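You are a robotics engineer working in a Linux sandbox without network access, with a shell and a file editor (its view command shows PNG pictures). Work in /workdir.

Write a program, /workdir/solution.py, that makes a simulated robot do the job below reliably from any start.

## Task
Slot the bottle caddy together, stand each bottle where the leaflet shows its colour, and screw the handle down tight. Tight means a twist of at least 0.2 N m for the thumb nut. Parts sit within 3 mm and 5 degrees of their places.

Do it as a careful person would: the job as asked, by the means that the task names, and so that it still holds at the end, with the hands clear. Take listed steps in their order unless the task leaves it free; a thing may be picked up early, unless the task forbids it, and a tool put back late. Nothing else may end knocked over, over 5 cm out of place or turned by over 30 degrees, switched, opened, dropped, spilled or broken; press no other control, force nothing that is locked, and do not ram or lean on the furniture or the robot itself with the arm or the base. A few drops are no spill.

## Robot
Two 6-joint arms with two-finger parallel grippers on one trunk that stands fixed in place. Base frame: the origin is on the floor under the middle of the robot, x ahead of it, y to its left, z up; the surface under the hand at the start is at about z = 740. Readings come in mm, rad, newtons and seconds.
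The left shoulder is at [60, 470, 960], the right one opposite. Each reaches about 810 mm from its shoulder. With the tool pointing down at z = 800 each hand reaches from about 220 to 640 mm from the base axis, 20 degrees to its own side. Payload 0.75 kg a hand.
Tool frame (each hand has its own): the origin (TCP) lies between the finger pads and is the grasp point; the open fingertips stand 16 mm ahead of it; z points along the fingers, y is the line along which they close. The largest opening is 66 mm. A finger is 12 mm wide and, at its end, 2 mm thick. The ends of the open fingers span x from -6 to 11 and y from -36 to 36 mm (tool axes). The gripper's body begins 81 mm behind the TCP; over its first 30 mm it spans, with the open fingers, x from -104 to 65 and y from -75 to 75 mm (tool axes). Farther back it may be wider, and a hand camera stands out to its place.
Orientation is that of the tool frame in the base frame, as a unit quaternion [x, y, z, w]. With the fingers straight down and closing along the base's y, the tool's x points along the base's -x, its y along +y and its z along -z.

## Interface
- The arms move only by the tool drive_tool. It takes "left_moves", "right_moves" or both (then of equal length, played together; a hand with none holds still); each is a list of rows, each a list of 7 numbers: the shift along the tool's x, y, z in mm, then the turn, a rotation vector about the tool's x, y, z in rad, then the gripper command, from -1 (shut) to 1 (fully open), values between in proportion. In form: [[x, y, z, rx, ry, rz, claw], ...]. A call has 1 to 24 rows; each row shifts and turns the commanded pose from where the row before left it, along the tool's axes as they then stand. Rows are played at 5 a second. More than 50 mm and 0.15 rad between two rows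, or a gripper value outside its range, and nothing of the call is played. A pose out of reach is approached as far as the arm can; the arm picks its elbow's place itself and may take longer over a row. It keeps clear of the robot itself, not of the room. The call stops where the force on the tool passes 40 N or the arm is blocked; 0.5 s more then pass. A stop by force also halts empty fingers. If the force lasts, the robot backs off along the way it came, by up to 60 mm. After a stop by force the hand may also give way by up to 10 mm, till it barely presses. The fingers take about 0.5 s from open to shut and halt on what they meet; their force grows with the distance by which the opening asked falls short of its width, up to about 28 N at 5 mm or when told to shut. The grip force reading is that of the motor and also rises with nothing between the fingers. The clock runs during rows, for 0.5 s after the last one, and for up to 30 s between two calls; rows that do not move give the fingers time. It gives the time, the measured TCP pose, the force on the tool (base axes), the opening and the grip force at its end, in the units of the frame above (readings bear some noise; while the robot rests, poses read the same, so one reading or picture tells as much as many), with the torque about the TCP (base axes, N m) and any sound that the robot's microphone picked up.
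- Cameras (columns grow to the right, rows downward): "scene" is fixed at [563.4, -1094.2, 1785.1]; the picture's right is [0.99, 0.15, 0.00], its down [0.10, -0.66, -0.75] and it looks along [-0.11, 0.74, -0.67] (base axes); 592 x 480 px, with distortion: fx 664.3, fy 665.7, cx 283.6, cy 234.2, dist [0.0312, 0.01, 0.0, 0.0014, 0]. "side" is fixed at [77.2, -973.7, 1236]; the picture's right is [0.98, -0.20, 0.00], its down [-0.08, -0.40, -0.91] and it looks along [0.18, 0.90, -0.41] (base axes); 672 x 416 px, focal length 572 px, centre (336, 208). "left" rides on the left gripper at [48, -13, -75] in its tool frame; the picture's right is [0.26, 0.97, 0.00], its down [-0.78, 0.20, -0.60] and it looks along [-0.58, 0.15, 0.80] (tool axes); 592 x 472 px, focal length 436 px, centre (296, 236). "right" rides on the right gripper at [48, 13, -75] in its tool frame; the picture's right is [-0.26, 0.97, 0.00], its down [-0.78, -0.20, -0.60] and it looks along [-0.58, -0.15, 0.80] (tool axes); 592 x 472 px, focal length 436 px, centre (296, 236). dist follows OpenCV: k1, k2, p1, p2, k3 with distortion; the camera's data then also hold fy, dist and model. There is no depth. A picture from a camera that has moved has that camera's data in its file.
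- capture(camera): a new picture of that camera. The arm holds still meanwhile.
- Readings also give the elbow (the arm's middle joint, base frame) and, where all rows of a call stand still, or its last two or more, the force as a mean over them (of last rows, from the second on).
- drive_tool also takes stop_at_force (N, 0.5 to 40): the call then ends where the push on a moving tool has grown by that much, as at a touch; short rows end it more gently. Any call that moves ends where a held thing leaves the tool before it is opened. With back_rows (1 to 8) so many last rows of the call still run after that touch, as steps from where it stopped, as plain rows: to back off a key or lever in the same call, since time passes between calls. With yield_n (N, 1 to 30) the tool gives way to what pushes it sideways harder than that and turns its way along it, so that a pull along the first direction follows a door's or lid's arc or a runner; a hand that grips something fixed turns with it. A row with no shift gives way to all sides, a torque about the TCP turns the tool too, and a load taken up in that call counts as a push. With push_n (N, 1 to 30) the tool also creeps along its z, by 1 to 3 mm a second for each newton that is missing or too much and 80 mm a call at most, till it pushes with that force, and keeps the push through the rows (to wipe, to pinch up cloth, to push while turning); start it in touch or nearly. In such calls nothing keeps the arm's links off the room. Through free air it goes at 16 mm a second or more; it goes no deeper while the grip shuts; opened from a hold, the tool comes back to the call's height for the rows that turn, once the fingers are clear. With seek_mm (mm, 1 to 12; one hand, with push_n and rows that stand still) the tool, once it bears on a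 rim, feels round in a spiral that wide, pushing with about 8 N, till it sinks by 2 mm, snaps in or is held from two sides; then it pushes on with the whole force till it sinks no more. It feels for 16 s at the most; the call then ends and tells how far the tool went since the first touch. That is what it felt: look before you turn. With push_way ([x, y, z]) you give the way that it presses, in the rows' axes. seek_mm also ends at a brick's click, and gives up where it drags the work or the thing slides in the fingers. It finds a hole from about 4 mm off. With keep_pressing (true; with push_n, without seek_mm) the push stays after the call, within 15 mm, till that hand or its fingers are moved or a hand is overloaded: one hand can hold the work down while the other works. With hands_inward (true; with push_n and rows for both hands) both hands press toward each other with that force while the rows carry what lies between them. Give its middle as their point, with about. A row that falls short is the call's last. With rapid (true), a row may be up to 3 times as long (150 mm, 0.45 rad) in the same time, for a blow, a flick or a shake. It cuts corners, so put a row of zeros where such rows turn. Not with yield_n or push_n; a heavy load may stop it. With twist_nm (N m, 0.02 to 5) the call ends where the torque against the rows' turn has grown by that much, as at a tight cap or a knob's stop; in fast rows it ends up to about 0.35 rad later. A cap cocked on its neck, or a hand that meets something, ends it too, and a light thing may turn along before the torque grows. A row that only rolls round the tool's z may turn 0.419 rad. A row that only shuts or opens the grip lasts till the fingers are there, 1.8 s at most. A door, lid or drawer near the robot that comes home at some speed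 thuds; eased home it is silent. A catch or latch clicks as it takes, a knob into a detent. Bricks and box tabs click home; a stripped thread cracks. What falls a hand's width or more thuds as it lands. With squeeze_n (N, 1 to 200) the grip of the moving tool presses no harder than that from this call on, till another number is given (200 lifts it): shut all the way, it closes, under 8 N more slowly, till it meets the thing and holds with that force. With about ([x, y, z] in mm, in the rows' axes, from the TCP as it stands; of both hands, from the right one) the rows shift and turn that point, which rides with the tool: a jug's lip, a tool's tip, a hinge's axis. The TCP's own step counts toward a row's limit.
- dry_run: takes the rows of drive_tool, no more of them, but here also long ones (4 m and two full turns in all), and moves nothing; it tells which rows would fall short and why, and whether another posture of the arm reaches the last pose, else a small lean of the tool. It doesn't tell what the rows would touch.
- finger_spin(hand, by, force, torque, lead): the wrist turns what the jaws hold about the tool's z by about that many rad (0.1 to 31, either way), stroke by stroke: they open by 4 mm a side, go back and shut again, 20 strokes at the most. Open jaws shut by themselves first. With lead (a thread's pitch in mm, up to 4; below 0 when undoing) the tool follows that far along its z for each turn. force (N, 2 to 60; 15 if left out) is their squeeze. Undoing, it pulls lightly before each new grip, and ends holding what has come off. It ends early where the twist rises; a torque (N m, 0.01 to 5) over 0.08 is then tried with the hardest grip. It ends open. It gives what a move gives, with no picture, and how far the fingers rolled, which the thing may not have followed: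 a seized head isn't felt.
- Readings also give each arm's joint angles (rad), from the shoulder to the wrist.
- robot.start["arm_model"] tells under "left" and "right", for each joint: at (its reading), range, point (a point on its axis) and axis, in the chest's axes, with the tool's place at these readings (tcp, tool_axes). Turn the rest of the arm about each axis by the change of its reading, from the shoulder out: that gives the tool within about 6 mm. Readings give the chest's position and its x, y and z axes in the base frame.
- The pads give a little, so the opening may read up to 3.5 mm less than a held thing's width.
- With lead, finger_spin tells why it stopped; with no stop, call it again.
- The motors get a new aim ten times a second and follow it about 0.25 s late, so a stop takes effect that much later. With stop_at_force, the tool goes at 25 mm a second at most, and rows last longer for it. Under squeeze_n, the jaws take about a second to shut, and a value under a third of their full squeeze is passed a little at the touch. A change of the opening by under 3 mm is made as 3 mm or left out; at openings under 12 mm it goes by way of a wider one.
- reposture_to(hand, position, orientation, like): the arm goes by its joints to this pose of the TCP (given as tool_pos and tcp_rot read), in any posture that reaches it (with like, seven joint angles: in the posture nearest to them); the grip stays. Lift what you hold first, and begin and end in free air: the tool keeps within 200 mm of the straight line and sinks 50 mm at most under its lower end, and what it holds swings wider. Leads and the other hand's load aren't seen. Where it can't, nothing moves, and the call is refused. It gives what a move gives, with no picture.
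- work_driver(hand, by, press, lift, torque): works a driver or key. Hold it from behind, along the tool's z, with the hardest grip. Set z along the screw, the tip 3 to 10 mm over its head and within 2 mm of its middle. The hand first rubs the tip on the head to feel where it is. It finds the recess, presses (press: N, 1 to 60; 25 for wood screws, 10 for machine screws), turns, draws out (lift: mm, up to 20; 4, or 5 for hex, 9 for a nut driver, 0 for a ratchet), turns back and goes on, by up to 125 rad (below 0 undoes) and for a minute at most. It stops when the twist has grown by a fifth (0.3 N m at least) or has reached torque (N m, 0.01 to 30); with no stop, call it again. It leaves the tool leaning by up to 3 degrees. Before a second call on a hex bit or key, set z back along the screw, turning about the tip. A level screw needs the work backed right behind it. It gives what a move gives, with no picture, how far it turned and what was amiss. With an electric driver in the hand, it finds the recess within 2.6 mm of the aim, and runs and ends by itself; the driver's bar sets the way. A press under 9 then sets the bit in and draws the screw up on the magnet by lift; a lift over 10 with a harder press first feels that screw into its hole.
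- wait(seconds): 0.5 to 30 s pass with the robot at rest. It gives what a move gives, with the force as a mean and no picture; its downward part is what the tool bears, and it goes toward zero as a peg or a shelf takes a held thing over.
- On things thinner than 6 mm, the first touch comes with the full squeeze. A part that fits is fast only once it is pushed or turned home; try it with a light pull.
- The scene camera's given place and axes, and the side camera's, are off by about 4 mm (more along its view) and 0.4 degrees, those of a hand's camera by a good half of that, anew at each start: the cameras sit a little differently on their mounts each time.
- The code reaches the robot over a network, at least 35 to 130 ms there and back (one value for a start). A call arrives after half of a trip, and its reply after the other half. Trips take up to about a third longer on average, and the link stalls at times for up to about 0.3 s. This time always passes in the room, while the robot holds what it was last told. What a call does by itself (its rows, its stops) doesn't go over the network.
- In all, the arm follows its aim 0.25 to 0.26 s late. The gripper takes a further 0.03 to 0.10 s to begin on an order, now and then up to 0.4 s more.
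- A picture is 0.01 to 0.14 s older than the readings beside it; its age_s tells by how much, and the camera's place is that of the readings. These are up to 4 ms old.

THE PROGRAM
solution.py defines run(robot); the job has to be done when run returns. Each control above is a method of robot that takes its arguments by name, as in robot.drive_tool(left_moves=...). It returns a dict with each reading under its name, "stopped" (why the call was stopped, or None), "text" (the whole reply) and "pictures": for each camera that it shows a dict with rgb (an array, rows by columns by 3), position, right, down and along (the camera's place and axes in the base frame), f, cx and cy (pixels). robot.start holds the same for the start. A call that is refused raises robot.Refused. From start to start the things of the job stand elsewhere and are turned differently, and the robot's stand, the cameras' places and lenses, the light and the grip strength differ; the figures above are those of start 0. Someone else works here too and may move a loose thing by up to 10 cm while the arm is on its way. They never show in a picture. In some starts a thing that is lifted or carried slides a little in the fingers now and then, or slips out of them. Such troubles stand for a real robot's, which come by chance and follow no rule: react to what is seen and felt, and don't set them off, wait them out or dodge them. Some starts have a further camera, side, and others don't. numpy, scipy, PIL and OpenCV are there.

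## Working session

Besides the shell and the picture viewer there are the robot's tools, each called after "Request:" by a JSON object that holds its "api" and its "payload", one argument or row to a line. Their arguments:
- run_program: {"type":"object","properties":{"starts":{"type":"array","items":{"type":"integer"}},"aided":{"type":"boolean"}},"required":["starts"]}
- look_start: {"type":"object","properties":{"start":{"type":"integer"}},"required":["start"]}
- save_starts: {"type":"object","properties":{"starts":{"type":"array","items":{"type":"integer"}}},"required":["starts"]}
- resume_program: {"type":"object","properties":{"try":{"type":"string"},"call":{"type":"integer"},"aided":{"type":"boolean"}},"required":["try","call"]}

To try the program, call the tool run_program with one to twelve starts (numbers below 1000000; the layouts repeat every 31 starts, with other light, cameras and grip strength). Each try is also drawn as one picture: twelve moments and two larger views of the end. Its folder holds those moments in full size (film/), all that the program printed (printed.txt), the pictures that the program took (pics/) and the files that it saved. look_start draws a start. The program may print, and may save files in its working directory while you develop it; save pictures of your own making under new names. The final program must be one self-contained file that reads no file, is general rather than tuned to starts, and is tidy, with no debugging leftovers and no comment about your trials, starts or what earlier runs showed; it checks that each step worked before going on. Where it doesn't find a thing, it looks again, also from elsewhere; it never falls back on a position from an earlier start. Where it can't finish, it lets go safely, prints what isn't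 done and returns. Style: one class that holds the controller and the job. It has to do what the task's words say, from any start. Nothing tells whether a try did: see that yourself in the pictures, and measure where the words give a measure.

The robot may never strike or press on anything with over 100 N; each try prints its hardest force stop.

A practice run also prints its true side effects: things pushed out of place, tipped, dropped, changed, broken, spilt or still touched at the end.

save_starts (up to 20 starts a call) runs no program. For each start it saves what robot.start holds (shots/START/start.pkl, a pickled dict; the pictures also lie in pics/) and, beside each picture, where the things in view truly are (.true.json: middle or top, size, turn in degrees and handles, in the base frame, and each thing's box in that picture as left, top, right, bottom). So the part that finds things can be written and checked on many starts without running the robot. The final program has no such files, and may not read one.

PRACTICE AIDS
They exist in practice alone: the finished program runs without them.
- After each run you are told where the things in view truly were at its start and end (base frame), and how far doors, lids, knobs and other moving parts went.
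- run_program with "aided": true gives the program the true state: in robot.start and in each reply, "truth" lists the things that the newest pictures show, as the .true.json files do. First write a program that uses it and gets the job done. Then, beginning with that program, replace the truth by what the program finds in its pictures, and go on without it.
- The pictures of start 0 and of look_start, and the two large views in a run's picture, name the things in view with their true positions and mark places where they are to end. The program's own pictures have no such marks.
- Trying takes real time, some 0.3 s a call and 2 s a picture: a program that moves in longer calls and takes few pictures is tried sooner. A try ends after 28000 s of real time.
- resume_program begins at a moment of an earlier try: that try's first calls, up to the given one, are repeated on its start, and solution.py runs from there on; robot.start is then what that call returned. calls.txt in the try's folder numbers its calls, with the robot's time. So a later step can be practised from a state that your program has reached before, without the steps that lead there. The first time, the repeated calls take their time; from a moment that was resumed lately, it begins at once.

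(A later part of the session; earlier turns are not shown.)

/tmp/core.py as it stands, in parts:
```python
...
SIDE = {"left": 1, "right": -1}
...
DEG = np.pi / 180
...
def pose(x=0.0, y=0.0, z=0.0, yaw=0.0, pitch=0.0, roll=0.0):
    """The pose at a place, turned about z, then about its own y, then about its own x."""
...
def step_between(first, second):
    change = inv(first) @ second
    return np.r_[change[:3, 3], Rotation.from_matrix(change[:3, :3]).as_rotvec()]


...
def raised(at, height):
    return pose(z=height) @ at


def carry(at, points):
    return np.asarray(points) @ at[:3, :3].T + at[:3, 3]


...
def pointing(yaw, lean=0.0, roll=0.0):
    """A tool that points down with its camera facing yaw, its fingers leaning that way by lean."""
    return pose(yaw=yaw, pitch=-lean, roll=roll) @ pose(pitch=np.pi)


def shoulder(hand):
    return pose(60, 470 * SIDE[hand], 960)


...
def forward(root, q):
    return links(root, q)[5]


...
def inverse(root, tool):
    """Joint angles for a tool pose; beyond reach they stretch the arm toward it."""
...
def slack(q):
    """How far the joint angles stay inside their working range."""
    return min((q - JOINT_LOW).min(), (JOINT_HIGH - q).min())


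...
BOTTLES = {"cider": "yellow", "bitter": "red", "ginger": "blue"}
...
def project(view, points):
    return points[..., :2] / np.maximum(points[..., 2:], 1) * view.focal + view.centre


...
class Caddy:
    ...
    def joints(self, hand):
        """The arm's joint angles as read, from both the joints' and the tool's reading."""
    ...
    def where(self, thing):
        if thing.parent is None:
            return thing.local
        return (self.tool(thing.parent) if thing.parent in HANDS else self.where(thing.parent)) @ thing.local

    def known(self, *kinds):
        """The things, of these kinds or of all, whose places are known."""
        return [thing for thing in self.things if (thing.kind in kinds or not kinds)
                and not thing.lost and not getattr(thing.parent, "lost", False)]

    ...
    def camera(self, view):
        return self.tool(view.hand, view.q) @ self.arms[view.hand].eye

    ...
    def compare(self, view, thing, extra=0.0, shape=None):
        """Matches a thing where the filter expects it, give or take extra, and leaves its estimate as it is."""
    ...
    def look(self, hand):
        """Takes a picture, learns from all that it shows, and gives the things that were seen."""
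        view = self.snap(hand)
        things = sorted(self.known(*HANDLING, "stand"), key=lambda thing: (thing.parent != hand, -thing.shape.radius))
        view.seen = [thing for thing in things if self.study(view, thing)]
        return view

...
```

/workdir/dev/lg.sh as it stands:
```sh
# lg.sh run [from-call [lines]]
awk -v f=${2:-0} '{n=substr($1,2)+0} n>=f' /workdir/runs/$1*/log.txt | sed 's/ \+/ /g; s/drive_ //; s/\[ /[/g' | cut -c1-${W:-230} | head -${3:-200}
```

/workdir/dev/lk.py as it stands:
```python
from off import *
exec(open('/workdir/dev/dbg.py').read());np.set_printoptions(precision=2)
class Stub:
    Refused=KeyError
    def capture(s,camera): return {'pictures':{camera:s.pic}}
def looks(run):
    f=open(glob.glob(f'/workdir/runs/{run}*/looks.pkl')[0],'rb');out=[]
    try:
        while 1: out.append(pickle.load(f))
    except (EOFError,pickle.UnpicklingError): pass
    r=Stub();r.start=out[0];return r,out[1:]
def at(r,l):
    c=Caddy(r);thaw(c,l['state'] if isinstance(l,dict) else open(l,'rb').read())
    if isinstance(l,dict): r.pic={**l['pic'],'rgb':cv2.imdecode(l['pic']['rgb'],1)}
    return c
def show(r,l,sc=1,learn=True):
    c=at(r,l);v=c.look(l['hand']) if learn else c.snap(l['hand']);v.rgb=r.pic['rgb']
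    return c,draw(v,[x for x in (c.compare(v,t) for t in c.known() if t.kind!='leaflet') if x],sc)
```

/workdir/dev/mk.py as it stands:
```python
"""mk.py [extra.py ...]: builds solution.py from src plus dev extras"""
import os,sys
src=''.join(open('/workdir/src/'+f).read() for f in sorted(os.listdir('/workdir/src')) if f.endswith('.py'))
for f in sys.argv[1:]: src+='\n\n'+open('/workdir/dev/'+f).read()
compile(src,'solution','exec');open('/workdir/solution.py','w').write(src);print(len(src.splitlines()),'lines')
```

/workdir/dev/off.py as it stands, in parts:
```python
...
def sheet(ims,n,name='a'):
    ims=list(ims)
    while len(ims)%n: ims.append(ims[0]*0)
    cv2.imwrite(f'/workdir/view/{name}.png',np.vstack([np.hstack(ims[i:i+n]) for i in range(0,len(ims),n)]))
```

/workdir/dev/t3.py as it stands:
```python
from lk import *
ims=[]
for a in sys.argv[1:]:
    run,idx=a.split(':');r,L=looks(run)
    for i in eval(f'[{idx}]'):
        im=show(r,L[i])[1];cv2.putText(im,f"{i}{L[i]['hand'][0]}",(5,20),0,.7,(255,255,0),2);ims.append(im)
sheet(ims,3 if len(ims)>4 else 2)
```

```bash
cd /workdir/dev; grep -n "DRAG\|FILL" ../runs/018_start2/log.txt | cut -c1-70 | tr '\n' ';'; echo; W=190 bash lg.sh 018_start2 100 125 | grep -v "^\[[0-9]*\] [lr] 2 "
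```

```text
108:[95] DRAG left  ;124:[110] DRAG left  ;139:[124] FILL middle[319.7  45.4 751.4];181:[155] FILL side[387.1  48.3 751.3];219:[183] FILL side[251.1  41.8 751.4];258:[212] FILL cross[321.9  11.6 751.4];297:[241] FILL cross[318.   79.7 751.4];336:[270] FILL cider[353.9  47.3 751.3];383:[305] FILL cider[353.   47.  751.3];420:[332] FILL cider[353.   47.1 751.3];466:[366] FILL cider[353.1  47.  751.3];511:[399] FILL cider[353.   46.9 751.3];548:[426] FILL cider[353.   47.2 751.3];594:[460] FILL cider[352.9  46.9 751.3];627:[484] FILL cider[353.   46.9 751.3];673:[518] FILL cider[285.1  43.8 751.4];718:[552] FILL cider[285.3  44.1 751.4];
[100] l 14 t201 [533.1 76.3 858.4] F [1.2 -1. 1.6] Mz 0.06 w 44.0 
[102] l 14 t205 [341.6 7.1 856.6] F [3. -2.9 -2.7] Mz -0.06 w 11.8 
[105] l 14 t211 [275.7 22.7 936.6] F [0.5 -1.7 -1.3] Mz -0.04 w 43.7 
[106] look#39 l fra81/88 bit57/60 nut52/93 | moved ['fra[-1.1 -4.3 0.1 -0. 0.2 -0.6]']
[108] l 24 t219 [139.2 144.8 936.6] F [0.7 -2.5 -0.9] Mz -0.08 w 65.7 
[110] look#40 l fra79/90 han63/69 gin64/70 cid60/60 bit77/60 nut59/79 | moved []
[110] DRAG left 
[112] l 7 t230 [261.3 163.6 987.3] F [-1. 2.1 -0.5] Mz -0.06 w 43.7 
[113] l 7 t232 [395.4 220.6 972.6] F [-1.5 1.5 -0.9] Mz 0.02 w 43.7 
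[114] look#41 l fra83/89 han87/90 sta84/60 cro84/60 cid58/60 bit68/60 | moved []
[115] l 14 t236 [395.6 219.7 865.8] F [0.5 0.9 1.3] Mz 0.0 w 43.7 
[117] l 14 t241 [311.8 153.4 862.9] F [3.4 -1.9 -3.8] Mz 0.04 w 11.8 
[120] l 14 t247 [314.3 153.3 967.3] F [-0.6 0.4 -2. ] Mz 0.01 w 43.7 
[121] look#42 l fra86/89 sta45/60 mid79/60 cid67/78 | moved ['fra[1.5 -6.7 0.1 0.1 0. 0.3]']
[123] l 9 t252 [219.3 100.3 1063.9] F [-0.2 -0.5 -1.3] Mz 0.02 w 65.7 
[124] look#43 l fra68/92 cid64/80 bit67/86 gin63/85 gin65/88 | moved []
[124] FILL middle[319.7 45.4 751.4]
[124] PICK middle78 left lean0 cost6 at[356.7 484.3]
[126] l 15 t259 [356.4 497.8 853.4] F [3.2 0.7 -0.1] Mz -0.01 w 21.7 
[127] look#44 l han88/87 sta60/69 sid71/88 sid87/71 mid69/92 cro78/89 cro91/90 | moved []
[128] l 9 t262 [359.2 498.9 798.9] F [0.3 0.7 1.1] Mz -0.03 w 21.7 
[130] l 11 t266 [359.7 498.2 872.3] F [0.3 -0.2 -2.8] Mz -0.02 w 4.9 
[130] pick -> True
[130] DELIVER left middle[319.7 45.4 751.4] 
[131] look#45 l mid76/90 han91/89 sta56/64 sid58/89 sid90/73 cro84/89 cro80/91 | moved ['mid[-0.9 -0.5 -0.7 -0.6 0.6 -0. ]']
[132] l 12 t270 [425.1 286.6 976.7] F [-2.6 0.9 -1.1] Mz 0.02 w 4.9 
[133] l 13 t273 [319.9 57.2 995.4] F [-2.1 3.4 -2.1] Mz 0.0 w 4.9 
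[134] r 14 t277 [191.6 -58.8 1109.3] F [-0.9 -2.5 -1.2] Mz -0.03 w 65.9 
[135] look#46 r fra87/90 han93/89 sta80/60 mid85/92 gin90/60 gin49/60 nut60/92 nut69/84 | moved ['mid[0.5 0.9 -0.4 0.9 -0.4 0.3]']
[136] look#47 l mid75/90 fra93/86 bit70/89 gin68/43 | moved ['mid[0. -0.4 0.2 -0.2 -0.1 -0.1]']
[137] l 7 t280 [316.3 58.1 965.3] F [1. -1.1 1.3] Mz 0.0 w 4.9 
[138] look#48 r fra86/89 han90/87 sta86/60 mid85/92 gin77/60 gin50/60 nut61/92 nut70/84 | moved ['mid[-0.2 0.4 -0.1 0.4 0.2 0.2]']
[139] look#49 l mid78/90 fra90/82 bit76/91 gin67/60 | moved ['mid[0. -0.3 0.2 -0.3 -0. -0.1]']
[139] misfit middle h173 [1.4 -0.2] tilt 0.3
[140] l 6 t283 [314.9 57.3 944.4] F [0.9 -1. 0.2] Mz 0.0 w 4.9 
[141] look#50 r fra86/90 sta87/60 mid83/90 gin80/60 bit53/69 gin47/60 nut61/92 nut71/85 | moved ['mid[0.3 0.1 -0.3 0.1 -0.3 -0.2]']
[142] look#51 l mid78/89 fra90/84 bit57/92 gin60/60 | moved ['mid[0. -0.1 0.2 -0.2 0. -0. ]']
[142] misfit middle h154 [2.2 -2.5] tilt 0.5
[143] l 12 t287 [315.6 57. 874.4] F [0.9 -0.7 1.3] Mz -0.03 w 4.9 
[144] look#52 r fra87/88 han89/87 sta86/60 mid87/92 gin78/60 bit85/89 nut63/92 nut69/85 | moved ['mid[-0. 0.2 -0.1 0.2 -0.2 0.1]']
[145] look#53 l mid80/90 fra93/85 | moved ['mid[-0. -0.4 0.4 -0.2 0.2 0.1]']
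[145] misfit middle h84 [2.1 -2.3] tilt 0.3
[146] l 6 t290 [316.7 57.1 857.4] F [0.1 -0.8 1.1] Mz 0.03 w 4.9 
[147] look#54 r fra87/88 han89/88 sta89/60 mid69/92 gin79/60 bit84/60 gin45/60 nut61/92 nut71/85 | moved ['mid[0.2 0. 0.3 0.1 -0.1 0. ]']
[148] look#55 l mid80/90 fra90/86 | moved ['mid[-0.1 -0. -0.3 -0.1 0. 0. ]']
[148] misfit middle h64 [0.7 0.8] tilt 0.3
[149] l 10 t293 [317.5 56.3 804. ] F [-1.2 1.7 10.1] Mz 0.02 w 4.9 
[150] look#56 r fra84/86 mid80/92 gin82/60 gin45/60 nut60/92 nut68/85 | moved ['mid[-0.3 0. -0. 0.1 0.5 -0. ]']
[151] look#57 l mid84/90 fra90/64 | moved ['mid[1.1 -0.1 -0.4 -0.1 -1.2 -0.1]']
[151] misfit middle h11 [1.4 0.8] tilt 0.6
[153] l 7 t297 [317.8 55.4 836.6] F [0.3 -0.4 -2.1] Mz -0.01 w 21.8 
[154] look#58 r fra86/88 han91/91 sta86/60 mid86/92 gin83/60 bit83/60 gin48/60 nut62/92 nut71/86 | moved []
[155] look#59 l fra87/74 mid65/92 | moved []
[155] deliver -> True
[155] misfit middle h11 [0.8 0.5] tilt 0.1
[155] FILL side[387.1 48.3 751.3]
[155] PICK side72 left lean10 cost5 at[317.3 478. ]
[156] r 14 t302 [245.3 -444.2 1101.1] F [1.9 0. 1.6] Mz -0.05 w 65.9 
[157] l 6 t304 [315.5 56.8 937.8] F [-0.4 -1.1 -1.8] Mz -0.03 w 21.8 
[158] l 15 t307 [320.6 486.7 852.7] F [2.8 0.2 -1.2] Mz -0.08 w 21.8 
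[159] look#60 l fra96/76 sta61/73 sid80/88 sid82/92 cro76/91 gin64/60 !nut59/13 | moved []
[160] l 9 t310 [322.3 481.5 801.2] F [-0.3 -0.2 1.9] Mz -0.06 w 21.8 
[162] l 11 t314 [323.5 477.4 873.1] F [0. 0.3 -2.2] Mz 0.02 w 4.9 
[162] pick -> True
[162] DELIVER left side[387.1 48.3 751.3] 
[163] look#61 l sid76/90 fra89/60 sta62/80 sid68/76 cro73/91 cro79/91 bit52/60 gin72/60 !nut59/7 | moved ['sid[1.5 0.7 -2.6 0.1 -0.3 -0.2]']
[164] l 20 t320 [387.4 46.3 927.7] F [-2.9 3.7 -0.5] Mz 0.01 w 4.9 
[165] r 14 t324 [258.1 -56.9 1036.5] F [-0.5 -2.7 -0.4] Mz 0.0 w 65.9 
[166] look#62 r fra86/87 sid82/92 mid83/92 gin86/60 bit92/79 nut79/87 | moved ['sid[-0.8 0.5 -0.7 0.7 0.6 0.2]']
[167] look#63 l sid80/75 fra78/87 mid85/90 gin70/68 | moved ['sid[0.4 -0.3 0.7 0. -0.1 -0.1]']
[168] l 7 t327 [386.8 47.7 898.2] F [-0.5 -0.9 0.8] Mz -0.04 w 4.9 
[169] look#64 r fra86/88 sid83/92 mid83/92 gin74/60 bit72/69 nut73/87 | moved ['sid[0.1 0.3 -0.2 0.3 -0.1 0.1]']
[170] look#65 l sid77/78 fra69/81 mid86/83 gin78/60 | moved ['sid[0.1 -0. 0.2 -0. -0.1 -0. ]']
[170] misfit side h107 [1.1 -4.4] tilt 0.3
[171] l 6 t329 [387.7 47.4 882.6] F [0.9 0.7 0.7] Mz 0.02 w 4.9 
[172] look#66 r fra85/88 sid81/90 mid83/92 gin76/60 bit71/74 nut68/87 | moved ['sid[-0.1 0.1 -0.4 0.1 0.2 0.1]']
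[173] look#67 l sid77/77 mid81/74 gin75/60 | moved ['sid[0.2 -0.2 0.3 -0.1 -0.1 -0.1]']
[173] misfit side h87 [1. -0.3] tilt 0.1
[174] l 6 t332 [387.4 47.8 858.2] F [-0.9 0.3 0.8] Mz 0.0 w 4.9 
[175] look#68 r fra86/91 sid85/92 mid84/92 gin76/60 cid76/49 bit69/73 nut72/87 | moved ['sid[0.1 0.1 0.1 0.1 0. 0.2]']
[176] look#69 l sid76/76 mid78/71 bit76/60 gin73/60 nut42/52 | moved ['sid[0. -0.1 -0. -0.1 -0.2 -0.1]']
[176] misfit side h64 [0.8 -1.6] tilt 0.2
[177] l 11 t336 [388. 47.6 807. ] F [-1.8 1.5 6.7] Mz -0.01 w 4.9 
[178] look#70 r fra81/88 sid88/81 mid82/92 gin79/60 cid91/60 bit79/83 nut75/87 | moved ['sid[-0.4 0.1 0. 0.1 0.3 -0. ]']
[179] look#71 l sid77/74 fra72/60 mid96/60 | moved ['sid[0.1 -0.2 0.3 -0.1 0. 0. ]']
[179] misfit side h11 [0.5 0.5] tilt 0.3
[181] l 7 t340 [387.6 47.6 837.9] F [0.6 0.2 -1.9] Mz 0.01 w 21.8 
[182] look#72 r fra81/83 sid80/85 mid83/92 gin77/60 cid92/60 bit69/74 nut74/87 | moved []
[183] look#73 l fra79/60 sid68/55 mid84/48 bit96/60 gin58/60 nut49/82 | moved []
[183] deliver -> True
[183] misfit side h11 [0.4 0.4] tilt 0.5
[183] FILL side[251.1 41.8 751.4]
[183] PICK side66 left lean10 cost1 at[279.3 471.2]
[184] r 14 t344 [245.4 -446.6 1103.7] F [1.8 -0.4 0.7] Mz -0.05 w 65.9 
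[185] l 15 t348 [284.9 481.5 854.5] F [2.5 0.2 -1.3] Mz 0.02 w 21.8 
[186] look#74 l fra96/89 sta65/88 sid79/89 cro78/86 !nut59/29 | moved []
[187] l 9 t351 [283.9 474.2 798. ] F [0.6 -0.7 1. ] Mz -0.06 w 21.8 
[189] l 11 t355 [284.5 470. 872.7] F [0.8 0.4 -2.9] Mz 0.05 w 4.9 
[189] pick -> True
[189] DELIVER left side[251.2 41.9 751.4] 
[190] look#75 l sid84/85 fra93/79 sta62/88 cro72/91 cro47/88 !nut61/18 | moved ['sid[0.9 1. 0.4 0.4 -0.5 -0.3]']
[191] l 12 t359 [360.6 284.3 1006.8] F [-1.4 0.5 -2.5] Mz 0.02 w 4.9 
[192] l 12 t362 [232.6 77.8 1021.3] F [-1.2 3.1 -2.6] Mz -0.01 w 4.9 
[193] l 7 t364 [251.1 41.2 923.3] F [-1.3 0.4 0.5] Mz -0.04 w 4.9 
[194] r 14 t368 [134.1 -132.4 976.2] F [-0.1 -0.3 1.6] Mz -0.07 w 65.9 
[195] look#76 r fra88/89 sta77/90 sid80/92 sid72/79 mid82/89 cro73/83 cro58/91 gin58/89 cid57/84 | moved ['sid[-1.7 1.5 -0.1 0.6 0.9 0.1]']
[196] look#77 l sid78/84 fra93/58 sid85/91 mid77/91 | moved ['sid[0.5 -0.6 0.2 -0. -0.1 0. ]']
[197] l 7 t371 [249.2 39.8 900.4] F [-0.2 -0.2 0.5] Mz 0.01 w 4.9 
[198] look#78 r fra86/89 sta76/90 sid79/92 sid69/79 mid56/61 cro76/84 cro57/84 gin58/91 cid56/83 | moved ['sid[-0.2 0.8 -0.2 0.6 -0. -0. ]']
```

```bash
cd /workdir/dev; W=200 bash lg.sh 018_start2 270 85 | grep -v "^\[[0-9]*\] [lr] 2 " | sed -E 's/ (han|sta|nut|bit|gin|!nut)[0-9]+\/[0-9]+//g'; grep -B1 "FILL cider" ../runs/018_start2/log.txt | grep misfit; W=200 bash lg.sh 018_start4 185 | grep -v "^\[[0-9]*\] [lr] " | tail -32 | head -22
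```

```text
[270] look#115 l fra70/67 sid63/86 mid58/87 cro76/78 | moved []
[270] deliver -> True
[270] misfit cross h11 [1.1 0.4] tilt 0.1
[270] FILL cider[353.9 47.3 751.3]
[270] PICK cider120 left lean15 cost1 at[578.7 320.4]
[271] r 21 t488 [244.9 -443. 1102.8] F [1.7 -0.7 1.4] Mz 0.02 w 65.9 
[273] l 8 t491 [287.5 77.3 1000.4] F [0.9 0. -2.6] Mz -0.04 w 47.7 
[274] l 13 t494 [565.1 321.9 937.4] F [-3. 0.8 0.8] Mz -0.04 w 47.7 
[275] look#116 l cid66/66 | moved []
[276] l 9 t497 [581.6 320.2 881.6] F [-1.8 0.5 1.2] Mz -0.02 w 47.7 
[278] l 7 t500 [583.4 319.5 918.9] F [1.3 0. -5.8] Mz 0.0 w 27.0 
[278] pick -> True
[278] DELIVER left cider[353.9 47.3 751.3] 
[279] look#117 l cid62/75 | moved ['cid[-2. 1.2 1.2 1.9 1.6 0. ]']
[280] l 17 t505 [352.8 43.2 1051.2] F [0.8 -1.8 -4.1] Mz 0.01 w 27.0 
[281] r 13 t509 [237.6 -130.8 991.2] F [0.1 0.4 1. ] Mz 0.0 w 65.9 
[282] look#118 r fra84/87 sid82/82 sid84/88 mid83/92 cro83/87 cro81/89 cid67/70 | moved ['cid[0.2 -3.5 0.3 -3.1 -0.7 -0.1]']
[283] look#119 l cid63/79 fra84/60 | moved ['cid[-0.3 2. -0.5 2.1 0.3 0. ]']
[284] l 14 t513 [351.3 43.7 962.7] F [0.5 -0.6 -1.9] Mz -0.01 w 27.0 
[285] look#120 r fra82/87 sid83/82 mid82/92 cro77/84 cro81/89 cid67/69 | moved ['cid[3. -0.8 -0.7 -1.2 -1.8 0. ]']
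[286] look#121 l cid64/77 fra87/64 sid53/61 | moved ['cid[-0.9 -0.6 0.8 0.1 0.1 -0.1]']
[286] misfit cider h83 [2.1 -3. ] tilt 0.8
[287] l 3 t516 [352.9 44.6 964.2] F [-3.2 3.3 -4.3] Mz -0.03 w 27.0 
[288] look#122 r fra82/87 sid84/82 mid82/92 cro77/81 cro81/89 cid65/75 | moved ['cid[0.6 0.7 -0.5 0.5 -0.4 0. ]']
[289] look#123 l cid64/77 fra80/68 | moved ['cid[2. -3. -0.8 -1.1 -0.8 0.1]']
[289] misfit cider h83 [5.1 -2.8] tilt 0.9
[290] l 3 t518 [350. 45.8 964.2] F [-1.9 1.4 -5.9] Mz 0.01 w 27.0 
[291] look#124 r fra78/87 sid84/82 sid65/60 mid81/92 cro75/80 cro82/89 cid68/79 | moved ['cid[-1.5 3.5 0.5 1.4 0.7 -0. ]']
[292] look#125 l cid64/78 fra71/59 cid69/60 | moved ['cid[1.1 -0.9 0.3 -0.1 -0.5 0.1]']
[292] misfit cider h83 [3.3 -2.1] tilt 1.2
[293] l 3 t521 [350.3 47.5 969.5] F [2.4 -4.1 -4. ] Mz 0.0 w 27.0 
[294] look#126 r fra82/87 sid84/82 mid83/92 cro76/81 cro83/89 cid67/68 | moved ['cid[-0.8 1.1 -0.4 0.2 0.4 -0. ]']
[295] look#127 l cid67/77 fra70/64 | moved ['cid[0.8 -1.3 0.3 -0.3 -0.5 -0. ]']
[295] misfit cider h83 [1. 2.9] tilt 0.3
[296] l 6 t524 [351.4 46. 945.3] F [0.5 0.5 -1.6] Mz 0.01 w 27.0 
[297] look#128 r fra79/87 sid85/82 mid76/92 cro80/81 cro83/89 cid74/78 | moved ['cid[-1. 0.4 -0.3 -0.6 0.3 -0. ]']
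[298] look#129 l cid64/75 fra77/61 cro55/60 cid69/60 | moved ['cid[0.8 -0.3 0.3 0.6 -0.3 0. ]']
[298] misfit cider h63 [0.7 -1.1] tilt 0.3
[299] l 10 t527 [352. 45.9 894.4] F [-0.8 0.6 2.3] Mz 0.04 w 27.0 
[300] look#130 r fra81/87 sid84/81 sid62/38 mid79/92 cro82/77 cro89/89 cid69/80 | moved ['cid[-0.5 1.2 0.1 -0.1 0.2 0. ]']
[301] look#131 l cid68/71 fra84/37 sid72/87 mid77/88 cro59/75 cid60/63 | moved ['cid[0.1 1.7 0.1 2. -0. 0.1]']
[301] misfit cider h11 [2.3 -0. ] tilt 1.0
[303] l 7 t532 [350.8 46.2 929.2] F [-0.7 -0.5 -1.8] Mz -0.03 w 48.0 
[304] look#132 r fra80/87 sid82/82 mid74/92 cro80/76 cro89/89 cid63/85 | moved []
[305] look#133 l fra81/36 sid64/76 mid58/79 cro68/66 cid63/86 cid64/57 | moved []
[305] deliver -> True
[305] misfit cider h11 [3.3 0.2] tilt 0.0
[305] FILL cider[353. 47. 751.3]
[305] PICK cider120 left lean15 cost1 at[349.7 47.2]
[306] r 13 t536 [245.8 -443.1 1103. ] F [0.2 1.3 -2. ] Mz -0.01 w 65.9 
[307] l 11 t539 [354.3 55.6 949. ] F [-1.4 1.3 -0.2] Mz 0.03 w 48.0 
[308] look#134 l fra76/57 sid57/39 sid65/90 mid69/51 cro68/45 cid66/58 | moved []
[309] l 9 t542 [350.8 43.2 897. ] F [1. -1. 1.] Mz 0.0 w 48.0 
[311] l 7 t545 [350.4 44.5 931.8] F [0.5 -1. -6.9] Mz 0.02 w 27.4 
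[311] pick -> True
[311] DELIVER left cider[353. 47. 751.3] 
[312] look#135 l cid68/71 fra70/60 sid69/49 cro65/40 | moved ['cid[-2.5 -0.4 0.3 0.1 1.1 -0.1]']
[313] l 15 t550 [351.3 43.6 1051.7] F [1.2 -2.7 -3.7] Mz -0.03 w 27.4 
[314] r 13 t553 [235.3 -128.3 990.4] F [0.6 0.2 1.9] Mz 0.0 w 65.9 
[315] look#136 r fra83/84 sid88/83 sid86/88 mid89/92 cro84/83 cro83/89 cid66/79 | moved ['cid[-0.4 0.7 -0.1 0.2 0.1 -0.1]']
[316] look#137 l cid62/77 fra81/60 | moved ['cid[4.1 5.9 0.4 4.1 -2.7 0.1]']
[317] l 14 t558 [350.5 44.4 961.9] F [1.4 -0.4 -2.2] Mz 0.01 w 27.4 
[318] look#138 r fra82/83 sid88/83 sid47/60 mid88/92 cro81/83 cro81/89 cid64/76 | moved ['cid[-2.1 -7.4 -1.4 -4.6 1.8 -0. ]']
[319] look#139 l cid61/72 fra83/69 sid49/60 | moved ['cid[-1. 0.7 0.8 0.2 0. -0.1]']
[319] misfit cider h83 [3.9 -4.7] tilt 2.0
[320] l 5 t560 [350.5 43.5 964.9] F [-2.1 4. -5.2] Mz -0.01 w 27.4 
[321] look#140 r fra80/84 sid89/83 sid60/60 mid87/92 cro78/83 cro82/89 cid67/84 | moved ['cid[1.1 -0.3 -0.6 -0.2 -0.6 0. ]']
[322] look#141 l cid60/70 fra70/65 cid65/32 | moved ['cid[-1.3 -1.4 -0.3 -0.3 0.3 0. ]']
[322] misfit cider h83 [1.6 -2.8] tilt 0.4
[323] l 6 t563 [351.4 46. 947.7] F [0.2 -0.5 -3.5] Mz -0.04 w 27.4 
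[324] look#142 r fra79/83 sid89/83 sid67/60 mid87/92 cro77/79 cro84/89 cid71/85 | moved ['cid[0.9 1. 0.1 -0.1 0.1 -0. ]']
[325] look#143 l cid63/68 fra83/52 cro63/60 | moved ['cid[-0.7 -0.2 0.1 0.5 -0.2 -0. ]']
[325] misfit cider h63 [1.3 0.1] tilt 0.5
[326] l 10 t567 [351.9 45.9 895.3] F [0.1 0.8 0.4] Mz 0.02 w 27.4 
[327] look#144 r fra81/87 sid87/83 sid70/38 mid88/92 cro80/76 cro85/89 cid67/80 | moved ['cid[0.9 1.2 0.2 -0.1 0.3 -0. ]']
[328] look#145 l cid61/64 fra80/33 sid68/85 mid79/88 cro61/73 cid59/57 | moved ['cid[2.3 -0. 0.2 0.5 -2.2 0.2]']
[328] misfit cider h11 [3. -0.1] tilt 0.9
[330] l 7 t571 [352.1 45.8 933.1] F [-0.4 -0.3 -1.4] Mz -0.04 w 48.4 
[331] look#146 r fra80/86 sid88/83 mid87/92 cro81/76 cro84/89 cid62/84 | moved []
[332] look#147 l fra81/53 sid70/85 cro62/71 cid66/85 cid65/50 | moved []
[270]   misfit cross h11 [1.1 0.4] tilt 0.1
[305]   misfit cider h11 [3.3 0.2] tilt 0.0
[332]   misfit cider h11 [3.1 0.3] tilt 0.0
[366]   misfit cider h11 [2.9 0.2] tilt 0.0
[399]   misfit cider h11 [3.4 0.2] tilt 0.0
[426]   misfit cider h11 [3.6 0.2] tilt 0.1
[460]   misfit cider h11 [3.5 0.2] tilt 0.1
[484]   misfit cider h11 [2.6 0.2] tilt 0.1
[518]   misfit cider h11 [1.3 0.2] tilt 0.1
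[552]   misfit cider h11 [3.3 1.2] tilt 0.2
[191] pick -> False
[191] FILL side[260.5 -12.9 750.8]
[191] PICK side66 left lean10 cost2 at[228.3 390.1]
[192] repost l 0 t342 [227.8 398.5 855.2] F [0.9 -0.1 0.1] Mz 0.0 w 21.8 
[194] look#68 l fra94/84 sta83/75 sid75/82 cro90/79 | moved []
[196] pick -> False
[196] FILL side[260.5 -12.9 750.8]
[196] PICK side66 left lean10 cost2 at[228.3 390. ]
[197] repost l 0 t347 [227.5 400.3 855. ] F [1.1 -0.6 -2.4] Mz 0.01 w 21.8 
[199] look#69 l fra93/88 sta84/76 sid77/83 cro89/79 | moved []
[201] pick -> False
[201] FILL side[260.5 -12.9 750.8]
[201] PICK side66 left lean10 cost2 at[228.2 390.1]
[202] repost l 0 t353 [227.5 399.6 855.2] F [0.8 0. -2.4] Mz -0.01 w 21.8 
[204] look#70 l fra92/85 sta84/77 sid76/81 cro87/79 | moved []
[206] pick -> False
[206] FILL side[260.5 -12.9 750.8]
[206] PICK side66 left lean10 cost2 at[228.2 390. ]
[207] repost l 0 t359 [227.4 398.8 853.7] F [0.5 -0.3 -0.9] Mz 0.03 w 21.8 
[209] look#71 l fra92/87 sta84/75 sid75/81 cro87/79 | moved []
[211] pick -> False
[211] FILL side[260.5 -12.9 750.8]
```

```bash
cd /workdir/dev; W=330 bash lg.sh 018_start4 156 22; python t3.py 018_start2:118,119,122,123,130,131
```

```text
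[156] r 16 t298 [237.9 -35.8 987.4] F [-0.2 -3.3 0. ] Mz 0.0 w 65.8 
[157] r 5 t300 [254.2 0.1 941.3] F [-1.3 -2.9 0.6] Mz -0.08 w 65.8 
[158] look#53 r fra92/87 sid74/87 mid89/88 cid75/60 | moved ['sid[-0. 0.5 -0. 0.1 0.1 0.2]']
[159] look#54 l sid83/67 fra87/86 mid87/91 cid70/80 bit68/60 | moved ['sid[-0.2 -0.3 0. 0.1 0.1 0.2]']
[160] l 7 t303 [393.4 24.9 895.3] F [0.6 -1. 0.5] Mz -0.02 w 5.0 
[161] look#55 r fra91/82 sid84/87 mid88/88 cid76/74 | moved ['sid[-0.3 0.4 -0.1 0.5 0.1 0.2]']
[162] look#56 l sid83/67 fra69/87 mid87/84 cid65/64 bit75/60 | moved ['sid[0. -0.3 0.1 -0.3 0. -0.1]']
[162] misfit side h107 [1.1 -0.6] tilt 0.5
[163] l 6 t305 [392.7 24.8 875.9] F [-0.5 -1. 1. ] Mz -0.01 w 5.0 
[164] look#57 r fra89/81 sid83/85 mid88/88 cid78/76 | moved ['sid[-0.2 0.4 -0.1 0.6 0. 0.3]']
[165] look#58 l sid79/64 mid87/78 cid61/60 !bit63/27 | moved ['sid[0.1 -0.2 0.1 -0.4 -0. -0.1]']
[165] misfit side h87 [1.5 -0.4] tilt 0.1
[166] l 6 t308 [393.9 26.4 852.3] F [0.4 0.2 1.4] Mz 0.01 w 5.0 
[167] look#59 r fra89/71 sid82/87 mid87/88 cid71/75 | moved ['sid[0.2 0.3 -0.1 0.5 0. 0.1]']
[168] look#60 l sid79/64 mid84/70 cid70/60 bit59/60 | moved ['sid[0. -0.3 0. -0.3 -0. -0.1]']
[168] misfit side h64 [0.6 -1.1] tilt 0.4
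[169] l 10 t311 [394.1 26.7 801.1] F [-2. 2.7 6.9] Mz -0.01 w 5.0 
[170] look#61 r fra89/68 sid85/89 mid79/88 cid68/60 | moved ['sid[-0.2 -0.1 0. 0.2 0.1 -0.1]']
[171] look#62 l sid85/58 mid84/60 | moved ['sid[0. -0. -0.1 -0.4 -0.1 -0.1]']
[171] misfit side h11 [0.5 0.3] tilt 0.4
[172] l 2 t313 [393.8 27.1 797.7] F [0. -0.4 1.2] Mz -0.05 w 21.8 
[173] l 7 t315 [393.9 26.1 833.3] F [1. -1.2 -2.6] Mz 0.03 w 21.8 
```

View /workdir/view/a.png

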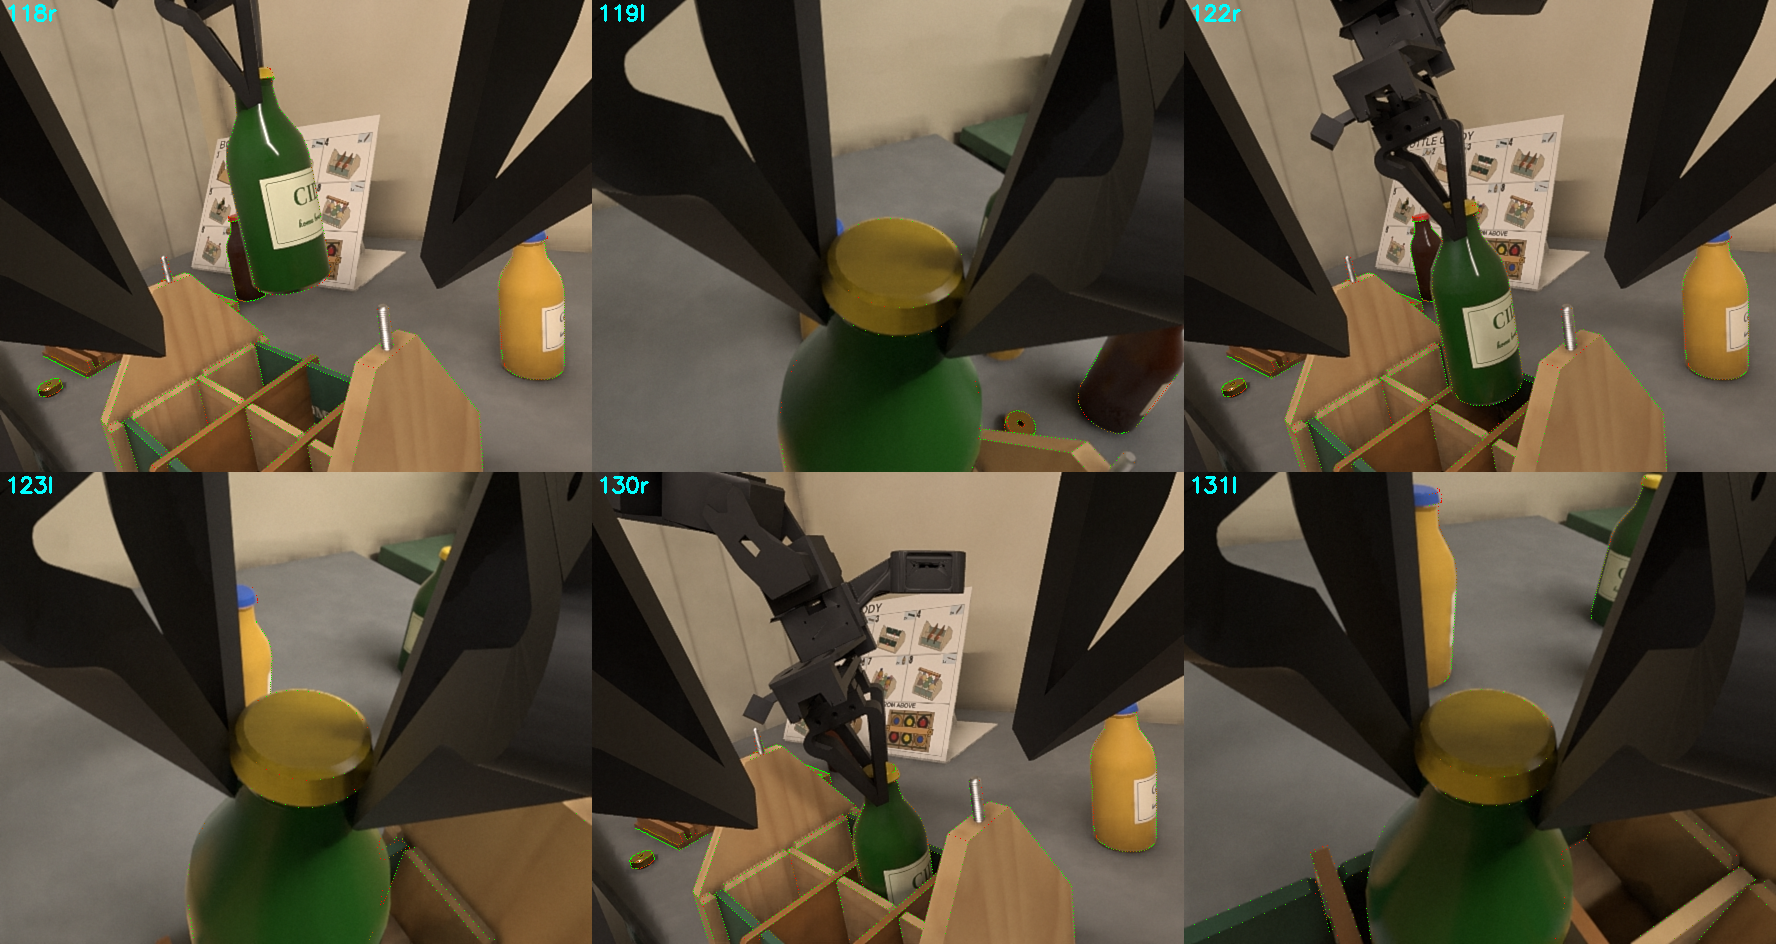

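```bash
cd /workdir/dev; W=420 bash lg.sh 018_start4 176 16; cat > t5.py <<'EOF'
from lk import *
ims=[]
for run,i in (('018_start2',119),('018_start2',116),('016_start4',21),('016_start2',35),('016_start2',34),('018_start2',118)):
    r,L=looks(run);c=at(r,L[i]);v=c.look(L[i]['hand']);v.rgb=r.pic['rgb'];cam=c.camera(v)
    t=min(c.known(*BOTTLES),key=lambda t:norm(carry(inv(cam)@c.where(t),[0,0,141])));x=c.compare(v,t)
    p=carry(inv(cam)@c.where(t),[0,0,133]);u=project(v,p);h=int(26*v.focal/p[2]);sc=290/h
    M=np.array([[-sc,0,290+sc*u[0]],[0,-sc,290+sc*u[1]]]);im=cv2.warpAffine((255*(v.rgb/255)**.6).astype(np.uint8)[:,:,::-1],M,(580,580),flags=cv2.INTER_CUBIC)
    for q,w in zip(x.pixels,x.weight): cv2.circle(im,tuple((M@np.r_[q,1]).round().astype(int)),2,(0,int(255*w),int(255*(1-w))),-1)
    ims.append(im)
sheet(ims,3)
EOF
python t5.py
```

```text
[176] r 5 t318 [255.3 0.7 989.1] F [0. -0.1 -2.5] Mz 0.05 w 65.8 
[177] r 17 t322 [253.7 -444.8 1103.2] F [1.4 0.8 1.2] Mz 0.02 w 65.8 
[178] l 14 t325 [229.3 403.7 852.4] F [2.2 -0.5 -0.1] Mz -0.03 w 21.8 
[179] look#65 l fra95/87 sta82/71 sid77/80 cro88/85 | moved []
[180] l 9 t327 [227.2 399.3 819.4] F [0.3 -0.4 0.9] Mz -0.05 w 21.8 left hand out of reach, approached as far as the arm can: row 6 (row 6: the arm would meet the robot's body; short by 8.0 mm and 0.0 rad)
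[181] l 7 t329 [228.2 398.5 854. ] F [0.8 0.1 -2.3] Mz 0.01 w 21.8 
[181] pick -> False
[181] FILL side[260.4 -12.9 750.8]
[181] PICK side66 left lean10 cost2 at[228.3 390.1]
[182] repost l 0 t330 [228.2 398.5 854.1] F [0.2 -0.5 -1.4] Mz 0.01 w 21.8 
[183] l 2 t331 [228.7 403.7 852.9] F [0. 0.3 0.4] Mz 0.04 w 21.8 
[184] look#66 l fra92/88 sta84/73 sid76/81 cro87/85 | moved []
[185] l 9 t333 [225.8 399.3 820.5] F [1.4 -0.5 2. ] Mz -0.01 w 21.8 left hand out of reach, approached as far as the arm can: row 5 (row 5: the arm would meet the robot's body; short by 3.0 mm and 0.0 rad)
[186] l 7 t335 [226.4 398.4 854.2] F [0.1 0.3 -1.1] Mz 0.02 w 21.8 
[186] pick -> False
[186] FILL side[260.5 -12.9 750.8]Traceback (most recent call last):
  File "/workdir/dev/t5.py", line 8, in <module>
    for q,w in zip(x.pixels,x.weight): cv2.circle(im,tuple((M@np.r_[q,1]).round().astype(int)),2,(0,int(255*w),int(255*(1-w))),-1)
                   ^^^^^^^^
AttributeError: 'NoneType' object has no attribute 'pixels'
```

View /workdir/view/a.png

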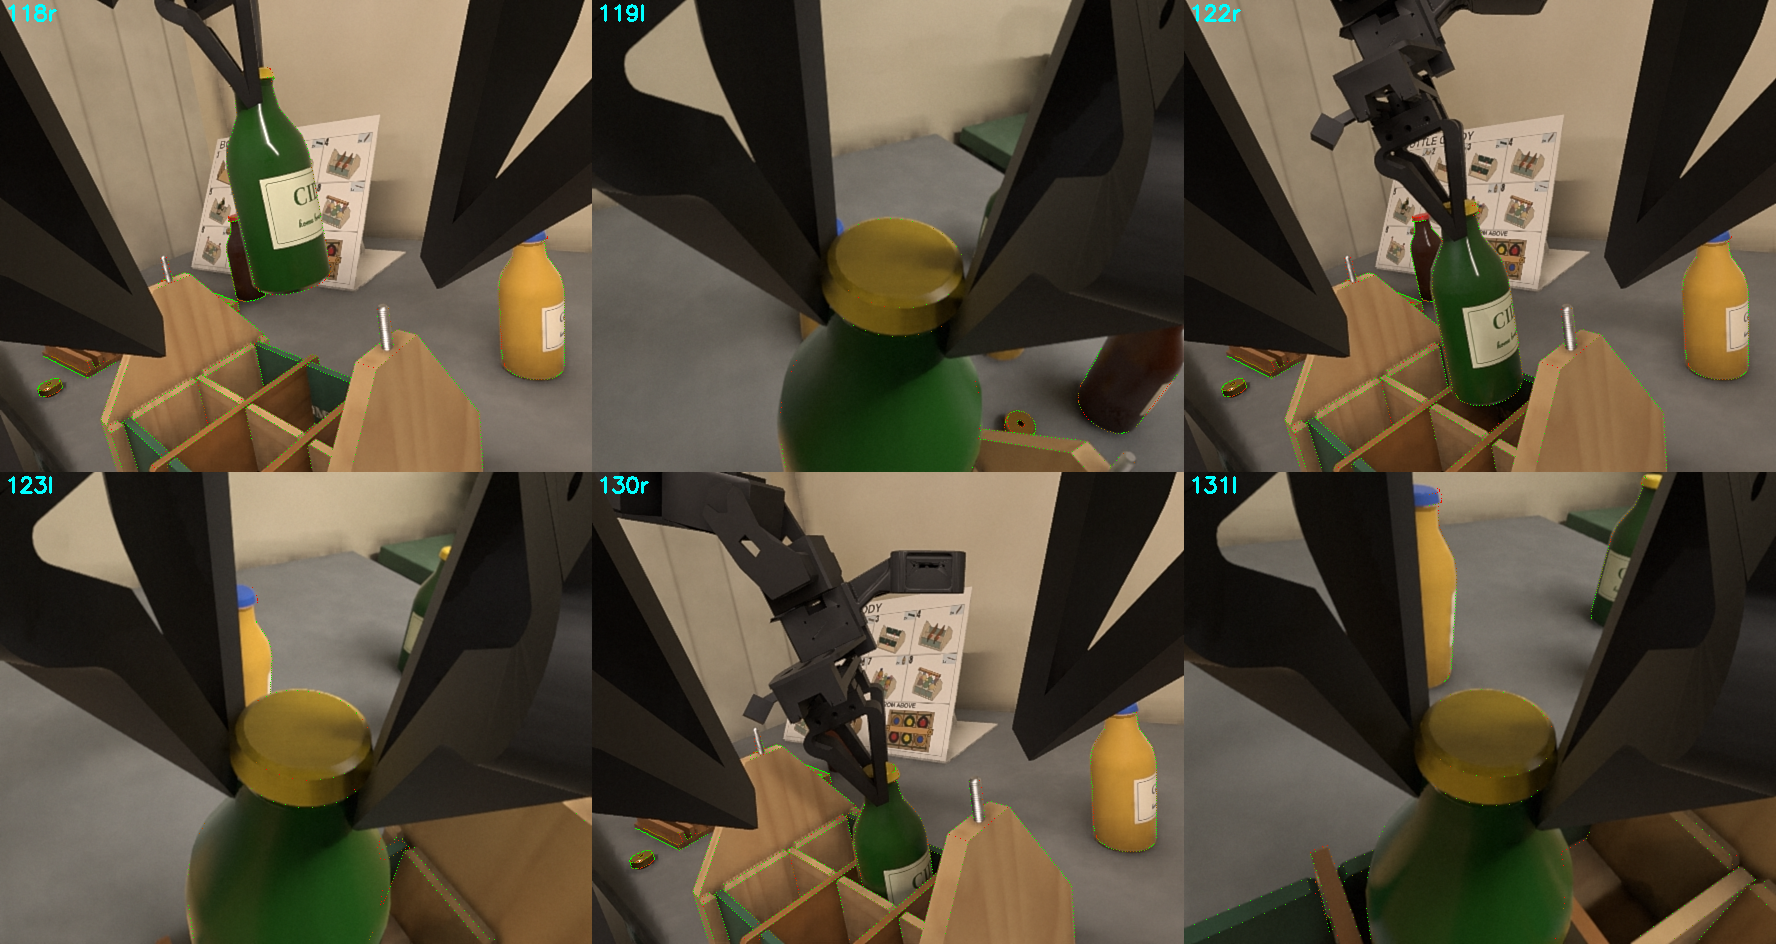

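```bash
cd /workdir/dev; cat > p_body.py <<'EOF'
import re
def GO(c):
    out=[];rng=np.random.default_rng(0)
    for k in range(420):
        h='left' if k%5 else 'right';s=SIDE[h];now=forward(shoulder(h),c.joints(h))
        x,y=rng.uniform(185,300),rng.uniform(-60,560);yaw=rng.uniform(-150,150)*DEG;lean=rng.choice([0,0,15,-15,30,-30])*DEG
        top=pose(x,s*y,960)@pointing(yaw,lean)
        if min(slack(inverse(shoulder(h),raised(top,-d))) for d in (0,200))<.05: continue
        P=[now,top]+[raised(top,-10*i) for i in range(1,23)];claw=float(rng.choice([-.33,.45]))
        try: r=c.robot.robot.dry_run(**{h+'_moves':[[*step_between(a,b).round(4).tolist(),claw] for a,b in zip(P,P[1:])]})
        except Exception as e: print(repr(e)[:200]);continue
        out.append((h,top,claw,r['text']))
    pickle.dump(out,open('body.pkl','wb'))
    for o in out[:3]: print(o[3][:600])
EOF
cat > m_p.py <<EOF
$(cat p_body.py)
MAIN=GO
EOF
python mk.py dbg.py m_p.py;  sed -i "s/t=min(c.known(\*BOTTLES),key=lambda t:norm(carry(inv(cam)@c.where(t),\[0,0,141\])))/t=min([t for t in v.seen if t.kind in BOTTLES],key=lambda t:norm(carry(inv(cam)@c.where(t),[0,0,141])))/" t5.py; python t5.py
```

```text
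1835 lines
```

Request:
{"api": "run_program", "payload": {
  "starts": [4],
  "aided": true
}}

```text
start 4: the program ran to its end; ended at 25 s after 280 calls; force stops 0; side effects: none; picture: runs/019_start4/film.png
truly, at the start (base frame, mm): caddy frame middle [441.0, 127.0, 834.0], turned -101.0 degrees; side board middle [227.0, 393.0, 779.0], turned -104.0 degrees; side board middle [264.0, 384.0, 779.0], turned -104.0 degrees; middle board middle [301.0, 374.0, 779.0], turned -104.0 degrees; cross board middle [338.0, 365.0, 779.0], turned -104.0 degrees; cross board middle [375.0, 356.0, 779.0], turned -104.0 degrees; bitter stubby bottle middle [367.0, -205.0, 812.0], turned 100.0 degrees; bitter stubby bottle middle [478.0, -244.0, 812.0], turned -34.0 degrees; cider stubby bottle middle [549.0, -341.0, 812.0], turned 87.0 degrees; cider stubby bottle middle [642.0, -108.0, 812.0], turned -162.0 degrees; ginger stubby bottle middle [495.0, -94.0, 812.0], turned 154.0 degrees; ginger stubby bottle middle [320.0, -96.0, 812.0], turned 140.0 degrees; handle bar middle [460.0, 425.0, 747.0], turned 103.0 degrees; thumb nut middle [236.0, 83.0, 747.0], turned 137.0 degrees; thumb nut middle [306.0, -211.0, 747.0], turned -15.0 degrees; board stand middle [301.0, 374.0, 751.0], turned -104.0 degrees
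truly, at the end (base frame, mm): caddy frame middle [441.0, 127.0, 834.0], turned -101.0 degrees; side board middle [227.0, 393.0, 779.0], turned -104.0 degrees; side board middle [264.0, 384.0, 779.0], turned -104.0 degrees; middle board middle [301.0, 374.0, 779.0], turned -104.0 degrees; cross board middle [338.0, 365.0, 779.0], turned -104.0 degrees; cross board middle [375.0, 356.0, 779.0], turned -104.0 degrees; bitter stubby bottle middle [367.0, -205.0, 812.0], turned 100.0 degrees; bitter stubby bottle middle [478.0, -244.0, 812.0], turned -34.0 degrees; cider stubby bottle middle [549.0, -341.0, 812.0], turned 87.0 degrees; cider stubby bottle middle [642.0, -108.0, 812.0], turned -162.0 degrees; ginger stubby bottle middle [495.0, -94.0, 812.0], turned 154.0 degrees; ginger stubby bottle middle [320.0, -96.0, 812.0], turned 140.0 degrees; handle bar middle [460.0, 425.0, 747.0], turned 103.0 degrees; thumb nut middle [236.0, 83.0, 747.0], turned 137.0 degrees; thumb nut middle [306.0, -211.0, 747.0], turned -15.0 degrees; board stand middle [301.0, 374.0, 751.0], turned -104.0 degrees
right hand would fall short: row 1, 2, 3, 4, 5, 6, 7, 8, 9, 10, 11, 12, 13, 14, 15, 16, 17, 18, 19, 20, 21, 22, 23 (row 1: joint 6 at its end (1 is at the shoulder); short by 20.0 mm and 0.401 rad; another posture of the arm reaches the last pose)
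every row is in reach
every row is in reach
calls 0 looks 0 cpu 2
```

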